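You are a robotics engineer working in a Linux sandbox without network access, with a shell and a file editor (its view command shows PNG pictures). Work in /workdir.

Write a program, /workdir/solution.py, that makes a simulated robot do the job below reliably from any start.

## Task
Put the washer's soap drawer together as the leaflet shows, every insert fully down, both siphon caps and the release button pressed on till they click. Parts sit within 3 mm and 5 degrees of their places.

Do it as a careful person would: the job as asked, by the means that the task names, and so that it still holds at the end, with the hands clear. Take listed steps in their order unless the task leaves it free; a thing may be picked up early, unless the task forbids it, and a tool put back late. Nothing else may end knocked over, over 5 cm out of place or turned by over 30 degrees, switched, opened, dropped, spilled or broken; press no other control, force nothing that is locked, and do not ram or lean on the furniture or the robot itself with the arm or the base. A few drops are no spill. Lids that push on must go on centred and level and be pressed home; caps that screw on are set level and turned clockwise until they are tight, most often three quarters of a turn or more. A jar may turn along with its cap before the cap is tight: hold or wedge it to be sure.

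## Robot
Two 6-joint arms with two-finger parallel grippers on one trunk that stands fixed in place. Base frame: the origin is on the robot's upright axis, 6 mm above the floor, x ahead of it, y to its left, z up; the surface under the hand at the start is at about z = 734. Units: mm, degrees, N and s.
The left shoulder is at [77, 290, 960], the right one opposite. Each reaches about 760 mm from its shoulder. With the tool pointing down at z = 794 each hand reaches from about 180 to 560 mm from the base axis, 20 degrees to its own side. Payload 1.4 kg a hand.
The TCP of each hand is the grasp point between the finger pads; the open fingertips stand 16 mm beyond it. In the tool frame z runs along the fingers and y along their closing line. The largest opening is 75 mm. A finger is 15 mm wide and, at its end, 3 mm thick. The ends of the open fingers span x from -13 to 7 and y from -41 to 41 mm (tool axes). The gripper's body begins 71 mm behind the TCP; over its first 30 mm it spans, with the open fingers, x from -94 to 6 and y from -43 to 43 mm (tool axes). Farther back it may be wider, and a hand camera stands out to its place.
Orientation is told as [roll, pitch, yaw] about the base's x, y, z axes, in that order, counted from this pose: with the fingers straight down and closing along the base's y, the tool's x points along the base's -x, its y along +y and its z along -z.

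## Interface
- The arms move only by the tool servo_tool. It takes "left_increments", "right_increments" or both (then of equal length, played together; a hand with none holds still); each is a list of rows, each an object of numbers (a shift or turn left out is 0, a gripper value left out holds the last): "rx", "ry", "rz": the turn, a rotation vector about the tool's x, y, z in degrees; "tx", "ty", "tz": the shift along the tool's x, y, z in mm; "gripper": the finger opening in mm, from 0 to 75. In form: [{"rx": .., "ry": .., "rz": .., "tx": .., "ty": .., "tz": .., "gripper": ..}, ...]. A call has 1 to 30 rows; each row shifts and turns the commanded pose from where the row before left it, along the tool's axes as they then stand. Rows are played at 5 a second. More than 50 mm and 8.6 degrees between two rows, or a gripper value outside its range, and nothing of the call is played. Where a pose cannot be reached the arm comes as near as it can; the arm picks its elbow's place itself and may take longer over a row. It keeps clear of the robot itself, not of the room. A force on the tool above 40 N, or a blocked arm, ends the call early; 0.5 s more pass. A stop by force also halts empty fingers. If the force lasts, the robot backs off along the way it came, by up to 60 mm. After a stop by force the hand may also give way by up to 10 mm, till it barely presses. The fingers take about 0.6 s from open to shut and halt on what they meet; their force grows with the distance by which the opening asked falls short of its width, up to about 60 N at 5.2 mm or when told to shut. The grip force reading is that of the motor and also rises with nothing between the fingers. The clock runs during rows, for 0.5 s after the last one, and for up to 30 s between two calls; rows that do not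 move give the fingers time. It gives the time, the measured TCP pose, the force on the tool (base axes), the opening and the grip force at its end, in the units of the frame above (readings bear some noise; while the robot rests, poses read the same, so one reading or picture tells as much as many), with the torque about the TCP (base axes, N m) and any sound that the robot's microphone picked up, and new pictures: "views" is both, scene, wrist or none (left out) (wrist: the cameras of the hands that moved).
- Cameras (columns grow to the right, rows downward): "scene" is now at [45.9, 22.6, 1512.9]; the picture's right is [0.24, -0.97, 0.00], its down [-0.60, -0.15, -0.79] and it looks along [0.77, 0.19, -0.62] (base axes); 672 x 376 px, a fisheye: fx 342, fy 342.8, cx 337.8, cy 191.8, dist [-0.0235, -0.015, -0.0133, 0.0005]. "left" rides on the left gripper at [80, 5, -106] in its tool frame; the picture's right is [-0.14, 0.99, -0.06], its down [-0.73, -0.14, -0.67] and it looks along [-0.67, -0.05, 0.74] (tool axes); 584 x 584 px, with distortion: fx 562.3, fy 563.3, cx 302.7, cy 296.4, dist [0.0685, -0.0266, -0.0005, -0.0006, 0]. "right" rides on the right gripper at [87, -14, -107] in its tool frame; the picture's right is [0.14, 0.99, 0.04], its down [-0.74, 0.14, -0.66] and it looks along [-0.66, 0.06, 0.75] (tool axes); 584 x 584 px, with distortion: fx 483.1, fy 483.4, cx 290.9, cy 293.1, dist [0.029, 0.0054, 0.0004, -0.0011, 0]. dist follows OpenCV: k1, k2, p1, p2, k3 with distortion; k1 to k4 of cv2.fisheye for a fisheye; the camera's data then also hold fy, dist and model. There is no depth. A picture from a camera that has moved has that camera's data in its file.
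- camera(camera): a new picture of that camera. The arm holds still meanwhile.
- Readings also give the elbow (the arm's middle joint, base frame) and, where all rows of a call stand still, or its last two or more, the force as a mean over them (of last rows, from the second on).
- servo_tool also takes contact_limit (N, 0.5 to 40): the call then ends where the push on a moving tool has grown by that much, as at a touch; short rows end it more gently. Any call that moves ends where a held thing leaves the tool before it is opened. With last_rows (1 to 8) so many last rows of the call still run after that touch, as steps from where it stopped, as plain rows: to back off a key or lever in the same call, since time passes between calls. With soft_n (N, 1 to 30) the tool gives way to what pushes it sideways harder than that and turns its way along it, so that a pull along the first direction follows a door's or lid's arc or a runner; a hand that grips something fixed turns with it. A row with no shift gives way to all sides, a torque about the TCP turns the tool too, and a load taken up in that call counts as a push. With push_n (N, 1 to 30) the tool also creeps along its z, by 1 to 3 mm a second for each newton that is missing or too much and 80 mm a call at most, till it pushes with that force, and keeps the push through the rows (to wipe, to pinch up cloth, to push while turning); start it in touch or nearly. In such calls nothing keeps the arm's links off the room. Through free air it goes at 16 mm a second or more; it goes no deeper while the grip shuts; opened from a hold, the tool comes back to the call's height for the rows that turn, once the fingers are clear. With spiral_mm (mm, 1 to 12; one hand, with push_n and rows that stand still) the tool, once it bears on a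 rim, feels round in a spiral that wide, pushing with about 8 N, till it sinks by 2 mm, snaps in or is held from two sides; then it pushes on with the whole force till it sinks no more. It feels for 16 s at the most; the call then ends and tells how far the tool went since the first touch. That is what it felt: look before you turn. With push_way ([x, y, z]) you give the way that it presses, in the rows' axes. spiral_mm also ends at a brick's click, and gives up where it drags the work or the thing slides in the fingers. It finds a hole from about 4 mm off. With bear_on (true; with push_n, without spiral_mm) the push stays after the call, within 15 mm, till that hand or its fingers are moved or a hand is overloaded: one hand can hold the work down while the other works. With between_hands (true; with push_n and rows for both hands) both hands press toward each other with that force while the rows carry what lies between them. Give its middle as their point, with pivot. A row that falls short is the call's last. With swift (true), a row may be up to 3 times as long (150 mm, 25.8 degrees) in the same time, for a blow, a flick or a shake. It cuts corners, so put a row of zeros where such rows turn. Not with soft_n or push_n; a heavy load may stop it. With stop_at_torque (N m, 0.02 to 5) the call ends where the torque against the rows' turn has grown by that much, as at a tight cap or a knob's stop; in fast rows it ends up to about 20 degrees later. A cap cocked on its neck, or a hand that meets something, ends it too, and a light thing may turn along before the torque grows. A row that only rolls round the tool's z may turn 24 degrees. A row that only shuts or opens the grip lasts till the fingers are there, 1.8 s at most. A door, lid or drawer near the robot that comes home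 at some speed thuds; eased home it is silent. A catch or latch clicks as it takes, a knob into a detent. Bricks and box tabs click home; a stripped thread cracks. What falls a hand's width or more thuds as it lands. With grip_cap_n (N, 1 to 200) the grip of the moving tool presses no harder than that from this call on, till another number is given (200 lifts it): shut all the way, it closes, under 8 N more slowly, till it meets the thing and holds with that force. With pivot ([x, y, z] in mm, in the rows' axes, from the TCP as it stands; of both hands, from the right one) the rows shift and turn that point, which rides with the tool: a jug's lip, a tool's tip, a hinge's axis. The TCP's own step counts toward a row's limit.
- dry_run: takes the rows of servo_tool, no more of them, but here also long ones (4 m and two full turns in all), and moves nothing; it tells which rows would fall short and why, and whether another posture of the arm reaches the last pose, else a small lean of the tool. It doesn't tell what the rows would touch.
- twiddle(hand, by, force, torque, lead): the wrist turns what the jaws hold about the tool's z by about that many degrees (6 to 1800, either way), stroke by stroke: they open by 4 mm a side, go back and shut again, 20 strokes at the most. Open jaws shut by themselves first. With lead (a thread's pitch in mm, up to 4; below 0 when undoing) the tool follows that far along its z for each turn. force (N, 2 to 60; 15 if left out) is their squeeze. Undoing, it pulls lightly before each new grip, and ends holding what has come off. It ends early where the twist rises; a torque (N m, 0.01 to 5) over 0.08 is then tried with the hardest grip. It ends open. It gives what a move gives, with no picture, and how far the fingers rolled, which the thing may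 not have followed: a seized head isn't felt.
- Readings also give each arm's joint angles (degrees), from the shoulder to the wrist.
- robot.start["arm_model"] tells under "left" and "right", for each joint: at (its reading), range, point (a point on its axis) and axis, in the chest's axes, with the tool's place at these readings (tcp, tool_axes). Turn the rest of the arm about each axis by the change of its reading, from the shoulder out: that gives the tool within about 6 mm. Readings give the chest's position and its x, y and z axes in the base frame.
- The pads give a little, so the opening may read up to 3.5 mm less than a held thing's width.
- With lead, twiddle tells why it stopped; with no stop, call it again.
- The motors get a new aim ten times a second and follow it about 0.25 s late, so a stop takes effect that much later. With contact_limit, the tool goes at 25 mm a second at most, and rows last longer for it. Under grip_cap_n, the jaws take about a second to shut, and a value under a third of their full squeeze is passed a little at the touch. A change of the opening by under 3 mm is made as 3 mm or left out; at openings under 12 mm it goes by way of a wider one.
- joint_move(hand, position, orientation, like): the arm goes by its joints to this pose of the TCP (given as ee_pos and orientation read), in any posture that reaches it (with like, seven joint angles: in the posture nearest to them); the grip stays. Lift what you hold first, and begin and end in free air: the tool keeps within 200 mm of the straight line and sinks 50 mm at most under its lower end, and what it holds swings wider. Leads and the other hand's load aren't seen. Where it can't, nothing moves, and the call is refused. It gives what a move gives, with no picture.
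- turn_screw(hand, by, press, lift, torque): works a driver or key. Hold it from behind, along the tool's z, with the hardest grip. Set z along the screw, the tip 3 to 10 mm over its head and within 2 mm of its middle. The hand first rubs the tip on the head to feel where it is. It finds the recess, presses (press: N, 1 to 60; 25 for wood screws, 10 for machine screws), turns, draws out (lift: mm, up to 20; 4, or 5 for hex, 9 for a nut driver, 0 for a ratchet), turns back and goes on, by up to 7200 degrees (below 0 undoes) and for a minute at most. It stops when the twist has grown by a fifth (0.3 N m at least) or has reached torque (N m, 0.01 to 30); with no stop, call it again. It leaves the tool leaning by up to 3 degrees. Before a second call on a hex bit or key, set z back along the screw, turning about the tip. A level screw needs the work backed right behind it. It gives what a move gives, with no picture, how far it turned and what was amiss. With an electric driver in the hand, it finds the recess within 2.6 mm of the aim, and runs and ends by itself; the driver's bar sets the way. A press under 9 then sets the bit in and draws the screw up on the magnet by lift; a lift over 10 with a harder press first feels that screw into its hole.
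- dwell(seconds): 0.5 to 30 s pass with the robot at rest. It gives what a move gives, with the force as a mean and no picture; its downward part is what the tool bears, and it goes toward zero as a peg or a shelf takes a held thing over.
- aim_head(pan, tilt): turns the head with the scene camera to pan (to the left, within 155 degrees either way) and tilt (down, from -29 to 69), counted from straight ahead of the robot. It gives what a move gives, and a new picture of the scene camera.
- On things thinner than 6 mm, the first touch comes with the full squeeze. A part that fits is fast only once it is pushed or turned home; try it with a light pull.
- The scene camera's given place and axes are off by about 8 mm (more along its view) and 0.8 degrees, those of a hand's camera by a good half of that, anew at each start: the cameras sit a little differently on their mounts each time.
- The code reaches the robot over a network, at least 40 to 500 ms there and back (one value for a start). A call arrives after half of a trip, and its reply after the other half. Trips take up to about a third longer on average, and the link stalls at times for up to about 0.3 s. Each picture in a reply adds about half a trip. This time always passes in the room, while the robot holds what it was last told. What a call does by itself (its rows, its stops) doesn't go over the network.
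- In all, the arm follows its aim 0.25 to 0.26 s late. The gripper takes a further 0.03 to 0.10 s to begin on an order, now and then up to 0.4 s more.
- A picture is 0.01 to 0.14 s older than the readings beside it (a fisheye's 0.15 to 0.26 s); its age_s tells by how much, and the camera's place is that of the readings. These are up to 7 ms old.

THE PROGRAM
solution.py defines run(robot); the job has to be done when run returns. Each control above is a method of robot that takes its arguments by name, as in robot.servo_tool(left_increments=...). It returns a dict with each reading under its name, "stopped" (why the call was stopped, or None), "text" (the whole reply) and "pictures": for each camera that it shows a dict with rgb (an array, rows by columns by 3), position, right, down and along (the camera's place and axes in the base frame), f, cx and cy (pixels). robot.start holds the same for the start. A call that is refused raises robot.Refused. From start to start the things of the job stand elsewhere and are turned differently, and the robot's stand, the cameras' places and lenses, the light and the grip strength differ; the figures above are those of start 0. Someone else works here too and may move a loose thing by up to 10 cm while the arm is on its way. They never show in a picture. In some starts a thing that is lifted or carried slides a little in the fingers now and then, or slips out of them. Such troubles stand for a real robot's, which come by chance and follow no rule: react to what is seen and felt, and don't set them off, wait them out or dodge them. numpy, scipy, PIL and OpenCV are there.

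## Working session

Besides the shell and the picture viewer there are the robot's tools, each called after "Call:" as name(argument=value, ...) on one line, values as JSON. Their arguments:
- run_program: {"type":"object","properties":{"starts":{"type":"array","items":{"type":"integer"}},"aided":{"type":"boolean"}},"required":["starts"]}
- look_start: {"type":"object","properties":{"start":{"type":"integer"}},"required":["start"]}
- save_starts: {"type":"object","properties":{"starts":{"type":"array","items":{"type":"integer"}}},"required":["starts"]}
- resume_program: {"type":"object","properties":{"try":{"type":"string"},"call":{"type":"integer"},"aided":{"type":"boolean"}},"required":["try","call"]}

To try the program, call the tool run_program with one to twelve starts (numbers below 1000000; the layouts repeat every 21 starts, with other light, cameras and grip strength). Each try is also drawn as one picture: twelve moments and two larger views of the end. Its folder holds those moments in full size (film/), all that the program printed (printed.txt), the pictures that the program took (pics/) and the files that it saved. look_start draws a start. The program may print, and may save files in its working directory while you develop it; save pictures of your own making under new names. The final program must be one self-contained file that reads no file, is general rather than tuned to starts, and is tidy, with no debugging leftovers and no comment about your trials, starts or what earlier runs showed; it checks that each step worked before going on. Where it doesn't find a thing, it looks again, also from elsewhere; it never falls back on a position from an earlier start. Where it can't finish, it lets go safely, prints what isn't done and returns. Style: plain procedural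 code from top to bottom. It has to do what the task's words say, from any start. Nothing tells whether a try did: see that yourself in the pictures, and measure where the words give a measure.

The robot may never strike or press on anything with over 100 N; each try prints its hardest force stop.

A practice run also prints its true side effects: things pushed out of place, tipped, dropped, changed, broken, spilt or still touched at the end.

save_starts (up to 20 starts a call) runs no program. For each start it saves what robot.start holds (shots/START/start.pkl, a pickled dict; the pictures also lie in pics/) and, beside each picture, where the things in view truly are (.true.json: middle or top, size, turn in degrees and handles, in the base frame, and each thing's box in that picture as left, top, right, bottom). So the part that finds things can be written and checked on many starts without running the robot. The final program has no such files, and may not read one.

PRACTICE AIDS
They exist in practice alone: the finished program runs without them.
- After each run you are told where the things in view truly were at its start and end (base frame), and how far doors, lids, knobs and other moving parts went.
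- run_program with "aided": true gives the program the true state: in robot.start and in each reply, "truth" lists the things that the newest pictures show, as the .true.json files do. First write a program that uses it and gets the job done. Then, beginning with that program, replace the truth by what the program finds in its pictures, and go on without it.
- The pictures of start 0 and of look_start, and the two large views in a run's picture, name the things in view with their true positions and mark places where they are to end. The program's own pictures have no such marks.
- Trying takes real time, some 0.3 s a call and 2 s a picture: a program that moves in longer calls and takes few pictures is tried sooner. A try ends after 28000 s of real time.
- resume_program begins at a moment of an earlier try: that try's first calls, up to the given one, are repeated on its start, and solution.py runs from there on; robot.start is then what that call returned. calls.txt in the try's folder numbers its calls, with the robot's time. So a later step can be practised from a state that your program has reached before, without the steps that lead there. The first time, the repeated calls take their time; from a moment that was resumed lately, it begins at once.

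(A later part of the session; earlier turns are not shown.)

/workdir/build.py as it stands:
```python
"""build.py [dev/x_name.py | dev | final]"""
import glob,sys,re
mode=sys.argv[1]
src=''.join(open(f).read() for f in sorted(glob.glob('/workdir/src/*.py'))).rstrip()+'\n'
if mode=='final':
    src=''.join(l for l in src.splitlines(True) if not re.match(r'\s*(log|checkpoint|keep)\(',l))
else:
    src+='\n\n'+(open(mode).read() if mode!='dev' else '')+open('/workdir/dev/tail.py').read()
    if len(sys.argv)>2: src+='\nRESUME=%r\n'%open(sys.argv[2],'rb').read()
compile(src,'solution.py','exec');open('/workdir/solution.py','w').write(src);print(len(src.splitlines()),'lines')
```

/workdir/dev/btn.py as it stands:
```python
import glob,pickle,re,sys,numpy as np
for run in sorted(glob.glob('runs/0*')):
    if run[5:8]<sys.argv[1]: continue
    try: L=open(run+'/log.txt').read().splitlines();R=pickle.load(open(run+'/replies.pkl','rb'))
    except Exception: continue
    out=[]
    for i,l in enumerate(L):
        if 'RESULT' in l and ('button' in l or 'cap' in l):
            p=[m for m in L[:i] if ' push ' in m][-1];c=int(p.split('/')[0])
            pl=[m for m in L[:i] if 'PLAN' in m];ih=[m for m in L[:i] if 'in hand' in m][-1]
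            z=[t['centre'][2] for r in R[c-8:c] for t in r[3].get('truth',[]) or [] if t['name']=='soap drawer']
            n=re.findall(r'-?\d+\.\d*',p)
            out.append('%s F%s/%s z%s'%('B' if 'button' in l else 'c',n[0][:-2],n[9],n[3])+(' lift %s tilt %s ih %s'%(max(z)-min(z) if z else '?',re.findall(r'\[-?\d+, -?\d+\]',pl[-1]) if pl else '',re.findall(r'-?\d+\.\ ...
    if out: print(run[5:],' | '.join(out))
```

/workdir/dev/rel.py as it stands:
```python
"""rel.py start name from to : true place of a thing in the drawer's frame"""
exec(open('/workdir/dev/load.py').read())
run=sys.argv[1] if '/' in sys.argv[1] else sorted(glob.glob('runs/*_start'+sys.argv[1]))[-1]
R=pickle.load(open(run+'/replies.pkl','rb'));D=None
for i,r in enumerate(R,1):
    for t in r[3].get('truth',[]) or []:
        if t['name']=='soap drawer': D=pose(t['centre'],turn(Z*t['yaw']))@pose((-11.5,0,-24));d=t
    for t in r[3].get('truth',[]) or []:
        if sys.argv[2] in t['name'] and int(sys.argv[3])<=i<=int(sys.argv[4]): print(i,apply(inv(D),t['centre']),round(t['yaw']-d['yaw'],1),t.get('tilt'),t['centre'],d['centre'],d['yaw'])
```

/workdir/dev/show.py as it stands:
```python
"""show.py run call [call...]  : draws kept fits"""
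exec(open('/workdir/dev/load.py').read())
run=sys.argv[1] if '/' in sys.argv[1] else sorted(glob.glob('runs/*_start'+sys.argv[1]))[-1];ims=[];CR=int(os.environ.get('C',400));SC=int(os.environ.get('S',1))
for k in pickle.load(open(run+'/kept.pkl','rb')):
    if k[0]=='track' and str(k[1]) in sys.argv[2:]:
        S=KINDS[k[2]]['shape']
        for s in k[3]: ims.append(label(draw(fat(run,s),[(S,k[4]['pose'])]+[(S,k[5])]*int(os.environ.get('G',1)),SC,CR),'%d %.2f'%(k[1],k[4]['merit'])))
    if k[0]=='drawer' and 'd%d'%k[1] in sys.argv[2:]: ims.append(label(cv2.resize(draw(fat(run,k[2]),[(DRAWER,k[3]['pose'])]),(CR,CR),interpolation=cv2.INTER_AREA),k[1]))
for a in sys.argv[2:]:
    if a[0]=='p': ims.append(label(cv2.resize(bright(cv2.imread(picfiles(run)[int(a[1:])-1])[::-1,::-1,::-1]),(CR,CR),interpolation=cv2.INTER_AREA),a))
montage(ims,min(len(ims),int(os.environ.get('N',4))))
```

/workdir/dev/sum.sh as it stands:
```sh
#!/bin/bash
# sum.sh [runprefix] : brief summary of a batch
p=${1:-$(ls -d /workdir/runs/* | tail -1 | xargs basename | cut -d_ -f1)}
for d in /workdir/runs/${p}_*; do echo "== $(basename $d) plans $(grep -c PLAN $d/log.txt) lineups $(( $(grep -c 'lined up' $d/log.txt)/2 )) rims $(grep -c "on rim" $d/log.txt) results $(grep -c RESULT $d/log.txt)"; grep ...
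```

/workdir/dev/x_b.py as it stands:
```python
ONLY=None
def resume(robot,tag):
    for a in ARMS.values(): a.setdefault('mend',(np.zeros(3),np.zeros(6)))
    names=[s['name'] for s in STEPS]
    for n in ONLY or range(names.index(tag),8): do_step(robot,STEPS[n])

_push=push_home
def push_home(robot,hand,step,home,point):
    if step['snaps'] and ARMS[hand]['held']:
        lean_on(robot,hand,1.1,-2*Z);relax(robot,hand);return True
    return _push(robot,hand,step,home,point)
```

```bash
cd /workdir && awk -F/ '$1>=25 && $1<=160' runs/026_start228/log.txt | grep "PLAN\|lift\|!!\|TROUBLE\|spot\|inspect" | cut -c1-150; python dev/rel.py 228 cap 134 137 | cut -c1-120; python dev/show.py runs/023_start16 p82 p83 p84 p85 p86 p87 p88 p89; awk -F/ '$1>=275 && $1<=298' runs/023_start16/log.txt | cut -c1-120 | head -50
```

```text
29/13    spot grille [ 585.  -190.   747.8] [10  1  3] 0.7 0.7
29/13    spot strainer [ 425.  -225.   747.8] [11 12  2] 0.66 0.66
29/13    spot gate [525.  230.  747.8] [5 3 4] 0.68 0.68
29/13    spot panel [510.  295.  747.8] [3 4 5] 0.65 0.65
29/13    spot divider [440.  180.  747.8] [5 4 3] 0.68 0.68
29/13    spot cap [ 630.  -100.   747.8] [ 8  9 10] 0.68 0.68
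29/13    spot cap [ 545.  -365.   735.8] [12 10 11] 0.77 0.77
29/13    spot button [ 520.  -295.   747.8] [12 10 11] 0.76 0.76
31/14 inspect cap 0.74 [-0.   0.1  0.2 -0.  -0.   0.2]
31/14 PLAN first siphon cap cap left False False 42.0 [-48, 35] [ 640.1 -114.4  756.4] [329.2  -1.4 735.8]
49/15 lift [ 0.3 -0.7 -2.4]
60/17 inspect cap 0.7 [ 2.7 -2.5 -0.1 -0.  -0.  -1.2]
60/17 PLAN first siphon cap cap left True False 42.0 [-20, -20] [332.4  -2.6 735.7] [504.1  44.8 755.6]
70/18 lift [ 0.3 -0.7 -3. ]
99/23 !! None ['heard: snap']
105/26 inspect cap 0.72 [ 2.4  1.2  0.   0.   0.  -1. ]
105/26 PLAN second siphon cap cap right False False 42.0 [-5, -5] [ 555.5 -371.7  756.2] [ 347.  -152.1  743.8]
112/27 lift [ 0.6  0.5 -2.6]
123/29 inspect cap 0.76 [-1.5 -0.1 -0.1 -0.  -0.   0.1]
123/29 PLAN second siphon cap cap left False False 42.0 [-45, 35] [ 343.6 -156.2  743.7] [328.3  -2.9 736. ]
132/30 lift [ 0.5 -1.6 -3.5]
136/31 !! stopped in row 5 (left hand): the held thing left the tool; the commanded pose is now the measured one []
136/31 TROUBLE the left arm was stopped: stopped in row 5 (left hand): the held thing left the tool; the commanded pose is now the measured one
136/31 TROUBLE the cap is not where it should be
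143/33    spot cap [340.   15.  735.8] [1 0] 0.62 0.62
145/34 inspect cap 0.74 [ 0.2 -0.1 -0.2  0.  -0.   0.1]
147/35 inspect cap 0.67 [ 0.1  0.  -0.2  0.  -0.   0.2]
147/35 PLAN second siphon cap cap left False False 42.0 [0, 0] [333.6   1.7 743.7] [347.  152.1 743.8]
156/36 lift [ 1.5 -2.  -2.1]
134 [-58.6  30.   22. ] 54.0 0 [509.0, 43.0, 770.0] [484.0, -29.0, 772.0] -86.0
134 [ -23.9 -147.9   24. ] -12.0 10 [334.0, -4.0, 772.0] [484.0, -29.0, 772.0] -86.0
135 [-58.6  30.   22. ] 54.0 0 [509.0, 43.0, 770.0] [484.0, -29.0, 772.0] -86.0
135 [ -23.9 -147.9   24. ] -12.0 10 [334.0, -4.0, 772.0] [484.0, -29.0, 772.0] -86.0
136 [-58.6  30.   22. ] 54.0 0 [509.0, 43.0, 770.0] [484.0, -29.0, 772.0] -86.0
136 [ -38.  -133.9   -5. ] 40.0 89 [347.0, 11.0, 743.0] [484.0, -29.0, 772.0] -86.0
137 [-58.6  30.   22. ] 54.0 0 [509.0, 43.0, 770.0] [484.0, -29.0, 772.0] -86.0
137 [ -38.  -133.9   -5. ] 40.0 89 [347.0, 11.0, 743.0] [484.0, -29.0, 772.0] -86.0
275/81 TROUBLE the gate is not where it should be
275/81 checkpoint liquid gate
278/82 overview [-1.2  0.8  0.2 -0.1]
280/83   registered 0.59 1053 [-1.1  2.1 -1.5  0.   0.   0.1]
280/83    spot gate [450.   95.  749.1] [1 0] 0.22 0.34
280/83    spot gate [490.   75.  749.1] [1] 0.34 0.34
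280/83    spot gate [405.  100.  749.1] [1 0] 0.05 0.25
282/84   registered 0.49 622 [-0.1 -0.2  0.9 -0.  -0.2 -0. ]
282/84    spot gate [455.   95.  749.1] [0] 0.4 0.4
282/84    spot gate [500.   85.  749.1] [0] 0.3 0.31
282/84    spot gate [410.   95.  749.1] [0] 0.37 0.43
282/84 inspect gate 0.41 [-2.  -2.9  0.  -0.   0.   2.3]
284/85   registered 0.65 762 [ 0.  -1.5  0.7 -0.4 -0.   0.1]
284/85    spot gate [450.   95.  749.1] [0 1] 0.25 0.25
284/85    spot gate [405.   95.  749.1] [1 0] 0.27 0.35
284/85 inspect gate 0.29 [-3.7  0.4  0.1 -0.   0.   0.3]
286/86   registered 0.49 671 [-0.5  0.9  0.7  0.3 -0.1 -0.2]
286/86    spot gate [450.   95.  749.1] [2 0 1] 0.24 0.24
286/86    spot gate [495.   90.  749.1] [1 2 0] 0.19 0.25
286/86    spot gate [405.   95.  749.1] [1 2 0] 0.14 0.18
286/86 inspect gate 0.24 [-26.3 -26.7 -22.7  67.2 -72.7  71.7]
288/87   registered 0.63 852 [-1.3 -0.3  1.1 -0.1  0.2  0.1]
288/87    spot gate [440.  100.  749.1] [1 2 0] 0.15 0.28
288/87    spot gate [480.   80.  749.1] [1] 0.34 0.34
288/87    spot gate [400.   80.  749.1] [1 2 0] 0.09 0.32
290/88   registered 0.62 624 [ 0.3 -2.  -1.3  0.2 -0.3 -0.4]
290/88    spot gate [455.   95.  749.1] [0] 0.28 0.28
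290/88    spot gate [500.   90.  749.1] [0] 0.23 0.3
290/88    spot gate [410.  100.  749.1] [0] 0.44 0.44
290/88 inspect gate 0.44 [-19.9 -35.4 -20.2  47.1 -79.4  84.8]
292/89   registered 0.67 825 [ 1.   2.1  1.8 -0.4 -0.4  0.4]
292/89    spot gate [455.   95.  749.1] [0 1] 0.37 0.37
292/89    spot gate [410.   95.  749.1] [1 0] 0.29 0.29
292/89 inspect gate 0.37 [-1.  -1.4 -8.2  1.5 17.1 -2.5]
294/90   registered 0.63 937 [ 0.8 -1.  -1.1  0.3  0.4 -0.1]
294/90    spot gate [455.   95.  749.1] [0] 0.2 0.21
294/90    spot gate [415.  115.  749.1] [0] 0.18 0.28
294/90 inspect gate 0.32 [ 1.3  0.7  0.  -1.1 -5.1  5.8]
296/91   registered 0.58 610 [-1.3 -1.2  0.4  0.   0.3 -0.2]
296/91    spot gate [450.   95.  749.1] [0 1] 0.2 0.26
296/91    spot gate [485.   70.  752.1] [1] 0.1 0.36
296/91    spot gate [405.  100.  749.1] [0 1] 0.1 0.19
296/91 inspect gate 0.2 [-6.3 -0.  -0.7  8.7 -0.9 22. ]
298/92   registered 0.64 949 [ 1.5  1.1 -0.4 -0.1 -0.4  0.2]
298/92    spot gate [455.   95.  749.1] [2 0 1] 0.22 0.3
298/92    spot gate [410.  100.  749.1] [2 0 1] 0.09 0.16
298/92 inspect gate 0.22 [-0.3  3.6  0.6  8.7 -1.6  2.8]
298/92 TROUBLE the gate is not where it should be
298/92 checkpoint liquid gate
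```

View /tmp/m.png

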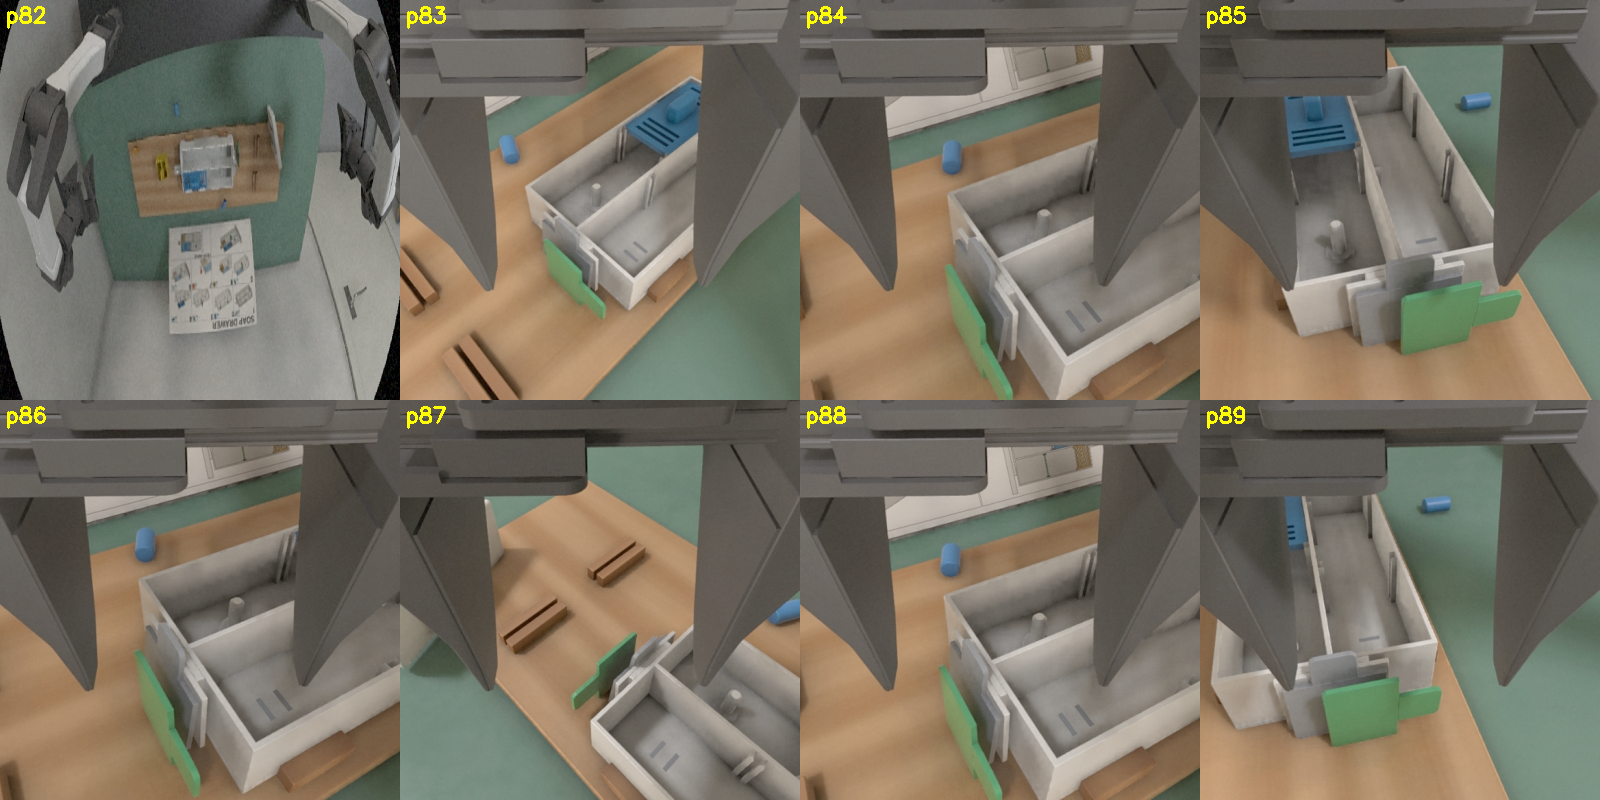

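```bash
cd /workdir && awk -F/ '$1>=124 && $1<=136' runs/026_start228/log.txt | cut -c1-120; python dev/show.py runs/023_start14 p20 p62 p63; cp /tmp/m.png /tmp/a1.png;  python dev/show.py runs/023_start15 p45 p46 p130; cp /tmp/m.png /tmp/a2.png; for s in 17 18; do grep "TROUBLE\|DROP" runs/023_start$s/log.txt | cut -c1-100 | awk '{k=$0; sub(/^[^ ]* /,"",k); if(k!=p) print; p=k}'; done; python -c "
import cv2,numpy as np
cv2.imwrite('/tmp/m.png',np.vstack([cv2.imread('/tmp/a1.png'),cv2.imread('/tmp/a2.png')]))"
```

```text
126/30   registered 0.61 226 [-1.3 -2.8  0.7 -0.6  0.2  0.2]
126/30 take cap 0.51 97 [-0.2 -1.1  0.5  0.   0.   0.1]
128/30   descend [-0.3  0.1  2.9] 0
130/30 gripped 14.3 [ 0.3 -0.4  4.1 -0.2  0.   0.2]
132/30 lift [ 0.5 -1.6 -3.5]
135/31   registered 0.45 93 [ 0.6  0.1 -1.3 -0.   0.   0.1]
135/31 in hand 1 0.6 45 [ 2.5 -0.   2.3 -0.   1.5 -0. ]
136/31 !! stopped in row 5 (left hand): the held thing left the tool; the commanded pose is now the measured one []
136/31 TROUBLE the left arm was stopped: stopped in row 5 (left hand): the held thing left the tool; the commanded pose 
136/31 TROUBLE the cap is not where it should be
136/31 checkpoint second siphon cap
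44/15 DROP divider 0.28
48/15 TROUBLE the divider is not where it should be
121/30 DROP grille 0.53
125/30 TROUBLE the grille is not where it should be
186/60 TROUBLE the grille is not to be found
231/80 TROUBLE the right arm was stopped: stopped in row 4 (right hand): the held thing left the too
239/83 TROUBLE the grille is not where it should be
385/140 TROUBLE the grille cannot be gripped where it lies
405/144 DROP gate 0.76
409/144 TROUBLE the gate is not where it should be
471/171 TROUBLE the gate is not to be found
529/192 TROUBLE the gate is not to be seen in the hand
552/196 TROUBLE the right arm was stopped: stopped in row 12 (right hand): the held thing left the t
552/196 TROUBLE the gate is not where it should be
615/212 TROUBLE the liquid gate cannot be gripped where it lies
625/217 TROUBLE the strainer is not where it should be
647/222 TROUBLE the left hand cannot reach its goal
739/238 DROP panel 0.93
743/238 TROUBLE the panel is not where it should be
780/246 TROUBLE the front panel cannot be gripped where it lies
42/15 DROP divider 0.44
46/15 TROUBLE the divider is not where it should be
59/21 TROUBLE the divider cannot be gripped where it lies
92/33 DROP grille 0.46
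96/33 TROUBLE the grille is not where it should be
110/39 TROUBLE the grille cannot be gripped where it lies
149/53 DROP gate 0.76
153/53 TROUBLE the gate is not where it should be
196/72 TROUBLE the gate is not to be found
496/195 DROP strainer 0.4
501/195 TROUBLE the strainer is not where it should be
560/210 DROP panel 0.94
564/210 TROUBLE the panel is not where it should be
```

View /tmp/m.png

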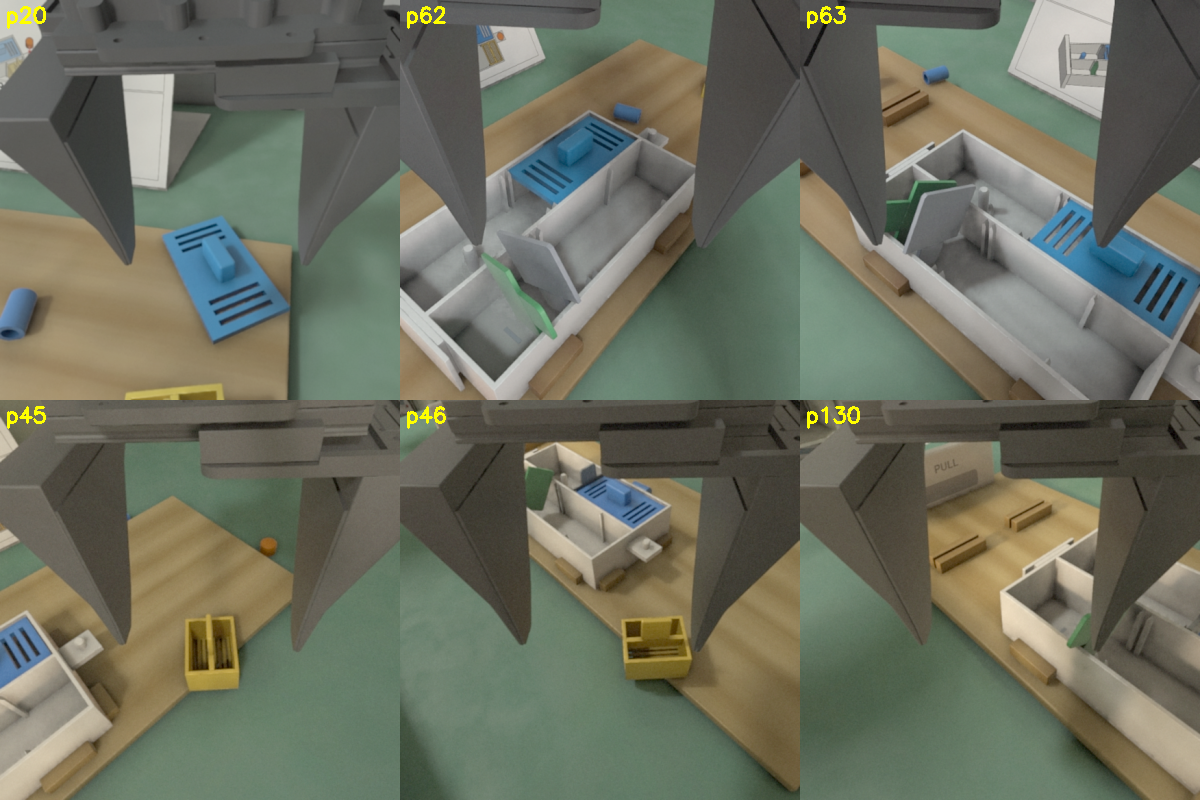

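```bash
cd /workdir && python build.py dev/x_b.py
```

```text
2171 lines
```

Call:
run_program(starts=[248,250,251,256,239,231], aided=true)

```text
start 248: the program ran to its end; ended at 1003 s after 528 calls; force stops 0; side effects: none; picture: runs/027_start248/film.png
truly, at the start (base frame, mm): grey divider middle [444.0, 116.0, 774.0], turned 93.0 degrees; green liquid gate middle [565.0, 148.0, 774.0], turned 95.0 degrees; yellow strainer middle [515.0, -278.0, 774.0], turned -132.0 degrees; blue grille middle [604.0, -393.0, 755.0], turned 167.0 degrees; front panel middle [445.0, 175.0, 776.0], turned -64.0 degrees; blue siphon cap middle [569.0, 108.0, 751.0], turned 84.0 degrees; blue siphon cap middle [516.0, 98.0, 751.0], turned 101.0 degrees; orange release button middle [502.0, -445.0, 738.0], turned 19.0 degrees; soap drawer middle [507.0, -90.0, 767.0], turned -85.0 degrees; drawer work board middle [546.0, -75.0, 744.0], turned -85.0 degrees
truly, at the end (base frame, mm): grey divider middle [535.0, -76.0, 778.0], turned 95.0 degrees; green liquid gate middle [474.0, -57.0, 778.0], turned 95.0 degrees; yellow strainer middle [484.0, -166.0, 778.0], turned -85.0 degrees; blue grille middle [540.0, -132.0, 795.0], turned -85.0 degrees; front panel middle [494.0, 41.0, 777.0], turned -85.0 degrees; blue siphon cap middle [530.0, -19.0, 765.0], turned 102.0 degrees; orange release button middle [518.0, -207.0, 786.0], turned 13.0 degrees
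The soap drawer is put together.
calls 528 pics 109 sim 1003 real 1128 wait 909 mem 550

start 250: the program ran to its end; ended at 898 s after 515 calls; force stops 0; side effects: none; picture: runs/027_start250/film.png
truly, at the start (base frame, mm): grey divider middle [408.0, 287.0, 778.0], turned 100.0 degrees; green liquid gate middle [515.0, 284.0, 778.0], turned 97.0 degrees; yellow strainer middle [492.0, -153.0, 778.0], turned -175.0 degrees; blue grille middle [562.0, -240.0, 759.0], turned 167.0 degrees; front panel middle [455.0, 319.0, 780.0], turned -100.0 degrees; blue siphon cap middle [592.0, -69.0, 755.0], turned 80.0 degrees; blue siphon cap middle [554.0, -95.0, 755.0], turned 96.0 degrees; orange release button middle [452.0, -297.0, 754.0], turned -43.0 degrees; soap drawer middle [476.0, 46.0, 771.0], turned -83.0 degrees; drawer work board middle [514.0, 62.0, 748.0], turned -83.0 degrees
truly, at the end (base frame, mm): grey divider middle [504.0, 61.0, 782.0], turned 97.0 degrees; green liquid gate middle [443.0, 78.0, 782.0], turned 97.0 degrees; yellow strainer middle [456.0, -30.0, 782.0], turned -83.0 degrees; blue grille middle [510.0, 5.0, 799.0], turned -83.0 degrees; front panel middle [460.0, 177.0, 781.0], turned -83.0 degrees; blue siphon cap middle [497.0, 118.0, 769.0], turned -129.0 degrees
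The soap drawer is put together.
calls 515 pics 106 sim 898 real 1052 wait 851 mem 550

start 251: the program ran to its end; ended at 355 s after 140 calls; force stops 0; side effects: none; picture: runs/027_start251/film.png
truly, at the start (base frame, mm): grey divider middle [468.0, 116.0, 781.0], turned 101.0 degrees; green liquid gate middle [560.0, 136.0, 781.0], turned 92.0 degrees; yellow strainer middle [382.0, -417.0, 775.0], turned 126.0 degrees; blue grille middle [549.0, -414.0, 762.0], turned 105.0 degrees; front panel middle [563.0, 199.0, 783.0], turned -81.0 degrees; blue siphon cap middle [691.0, 96.0, 746.0], turned -148.0 degrees; blue siphon cap middle [615.0, -258.0, 758.0], turned 131.0 degrees; orange release button middle [395.0, -220.0, 745.0], turned 180.0 degrees; soap drawer middle [488.0, -98.0, 774.0], turned -88.0 degrees; drawer work board middle [527.0, -85.0, 751.0], turned -88.0 degrees
truly, at the end (base frame, mm): green liquid gate middle [560.0, 136.0, 781.0], turned 92.0 degrees; yellow strainer middle [382.0, -417.0, 775.0], turned 126.0 degrees; blue grille middle [549.0, -414.0, 762.0], turned 105.0 degrees; front panel middle [563.0, 199.0, 783.0], turned -81.0 degrees; blue siphon cap middle [691.0, 96.0, 746.0], turned -148.0 degrees; orange release button middle [395.0, -220.0, 745.0], turned 180.0 degrees
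Stopped because the second siphon cap cannot be gripped where it lies. Not done: second siphon cap, divider, grille, liquid gate, strainer, release button, front panel.
calls 140 pics 37 sim 354 real 379 wait 252 mem 550

start 256: the program ran to its end; ended at 885 s after 517 calls; force stops 0; side effects: none; picture: runs/027_start256/film.png
truly, at the start (base frame, mm): grey divider middle [482.0, 218.0, 773.0], turned 96.0 degrees; green liquid gate middle [572.0, 171.0, 773.0], turned 78.0 degrees; yellow strainer middle [409.0, -362.0, 773.0], turned 179.0 degrees; blue grille middle [500.0, -276.0, 754.0], turned 2.0 degrees; front panel middle [494.0, 264.0, 775.0], turned 101.0 degrees; blue siphon cap middle [661.0, 224.0, 750.0], turned 101.0 degrees; blue siphon cap middle [646.0, -205.0, 744.0], turned 8.0 degrees; orange release button middle [359.0, -307.0, 740.0], turned 92.0 degrees; soap drawer middle [484.0, -35.0, 766.0], turned -96.0 degrees; drawer work board middle [525.0, -28.0, 743.0], turned -96.0 degrees
truly, at the end (base frame, mm): grey divider middle [514.0, -27.0, 777.0], turned 84.0 degrees; green liquid gate middle [458.0, 4.0, 777.0], turned 84.0 degrees; yellow strainer middle [447.0, -106.0, 777.0], turned -96.0 degrees; blue grille middle [508.0, -84.0, 794.0], turned 84.0 degrees; front panel middle [497.0, 96.0, 776.0], turned -96.0 degrees; blue siphon cap middle [520.0, 30.0, 764.0], turned -49.0 degrees; orange release button middle [472.0, -152.0, 785.0], turned -1.0 degrees
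The soap drawer is put together.
calls 517 pics 110 sim 884 real 1062 wait 850 mem 550

start 239: the program ran to its end; ended at 900 s after 521 calls; force stops 0; side effects: none; picture: runs/027_start239/film.png
truly, at the start (base frame, mm): green liquid gate middle [620.0, 56.0, 787.0], turned 75.0 degrees; yellow strainer middle [416.0, -393.0, 787.0], turned 28.0 degrees; front panel middle [594.0, 153.0, 789.0], turned 61.0 degrees; blue siphon cap middle [725.0, -189.0, 752.0], turned 24.0 degrees; orange release button middle [415.0, -452.0, 763.0], turned 21.0 degrees; soap drawer middle [515.0, -190.0, 780.0], turned -96.0 degrees; drawer work board middle [556.0, -183.0, 757.0], turned -96.0 degrees
truly, at the end (base frame, mm): grey divider middle [545.0, -182.0, 791.0], turned -96.0 degrees; green liquid gate middle [490.0, -150.0, 791.0], turned 84.0 degrees; yellow strainer middle [477.0, -259.0, 791.0], turned 84.0 degrees; blue grille middle [539.0, -237.0, 808.0], turned 84.0 degrees; front panel middle [529.0, -58.0, 790.0], turned -96.0 degrees; blue siphon cap middle [551.0, -124.0, 778.0], turned 74.0 degrees; orange release button middle [502.0, -306.0, 799.0], turned -109.0 degrees; soap drawer middle [515.0, -190.0, 780.0], turned -96.0 degrees
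The soap drawer is put together.
calls 521 pics 107 sim 900 real 1052 wait 864 mem 550

start 231: the program ran to its end; ended at 931 s after 573 calls; force stops 0; side effects: none; picture: runs/027_start231/film.png
truly, at the start (base frame, mm): grey divider middle [515.0, 223.0, 787.0], turned -86.0 degrees; green liquid gate middle [420.0, 195.0, 787.0], turned -105.0 degrees; yellow strainer middle [394.0, -291.0, 787.0], turned 13.0 degrees; blue grille middle [547.0, -324.0, 768.0], turned 18.0 degrees; front panel middle [520.0, 337.0, 789.0], turned 139.0 degrees; blue siphon cap middle [489.0, 191.0, 764.0], turned 123.0 degrees; blue siphon cap middle [555.0, -238.0, 764.0], turned -161.0 degrees; orange release button middle [466.0, -212.0, 763.0], turned -131.0 degrees
truly, at the end (base frame, mm): grey divider middle [478.0, 0.0, 791.0], turned -86.0 degrees; green liquid gate middle [418.0, 20.0, 791.0], turned -86.0 degrees; yellow strainer middle [426.0, -89.0, 791.0], turned -86.0 degrees; blue grille middle [482.0, -57.0, 808.0], turned 94.0 degrees; front panel middle [441.0, 118.0, 790.0], turned -86.0 degrees; blue siphon cap middle [475.0, 57.0, 778.0], turned -34.0 degrees; orange release button middle [457.0, -130.0, 799.0], turned -158.0 degrees
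The soap drawer is put together.
calls 573 pics 135 sim 930 real 1180 wait 964 mem 550
```

```bash
cd /workdir && bash dev/sum.sh; python dev/btn.py 027
```

```text
== 027_start231 plans 13 lineups 10 rims 15 results 8
238/52 TROUBLE the grille is not where it should be
== 027_start239 plans 14 lineups 8 rims 5 results 8
228/45 TROUBLE the fingers missed the divider
== 027_start248 plans 15 lineups 8 rims 4 results 8
44/15 TROUBLE the fingers missed the cap
151/34 TROUBLE the fingers missed the cap
165/36 TROUBLE the fingers missed the cap
== 027_start250 plans 12 lineups 8 rims 7 results 8
== 027_start251 plans 3 lineups 1 rims 0 results 1
124/30 TROUBLE the second siphon cap cannot be gripped where it lies
126/31 TROUBLE the second siphon cap cannot be gripped where it lies
128/32 TROUBLE the second siphon cap cannot be gripped where it lies
130/33 TROUBLE the second siphon cap cannot be gripped where it lies
132/34 TROUBLE the second siphon cap cannot be gripped where it lies
134/35 TROUBLE the second siphon cap cannot be gripped where it lies
136/36 TROUBLE the second siphon cap cannot be gripped where it lies
138/37 TROUBLE the second siphon cap cannot be gripped where it lies
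== 027_start256 plans 14 lineups 8 rims 6 results 8
027_start231 c F16/19.3 z-2.3 | c F16/19.8 z-4.1 | B F20/22.3 z-3.7 lift 0.0 tilt ['[0, 0]'] ih ['-0.6', '0.2']
027_start239 c F8/11.9 z-3. | c F20/22.3 z-5.4 | B F16/18. z-3.3 lift 0.0 tilt ['[0, 0]'] ih ['-0.1', '0.1']
027_start248 c F12/14.9 z-1.4 | c F16/20.5 z-2.2 | B F16/20.6 z-2.5 lift 0.0 tilt ['[0, 0]'] ih ['-0.7', '1.2']
027_start250 c F12/13.6 z-1.9 | c F16/21.4 z-3.2 | B F12/15.3 z-2. lift 0.0 tilt ['[0, 0]'] ih ['-0.4', '0.9']
027_start251 c F16/20.9 z-2.
027_start256 c F16/19.5 z-1.4 | c F8/11.5 z-2.3 | B F20/21.6 z-4.4 lift 0.0 tilt ['[0, 0]'] ih ['-0.3', '2.5']
```

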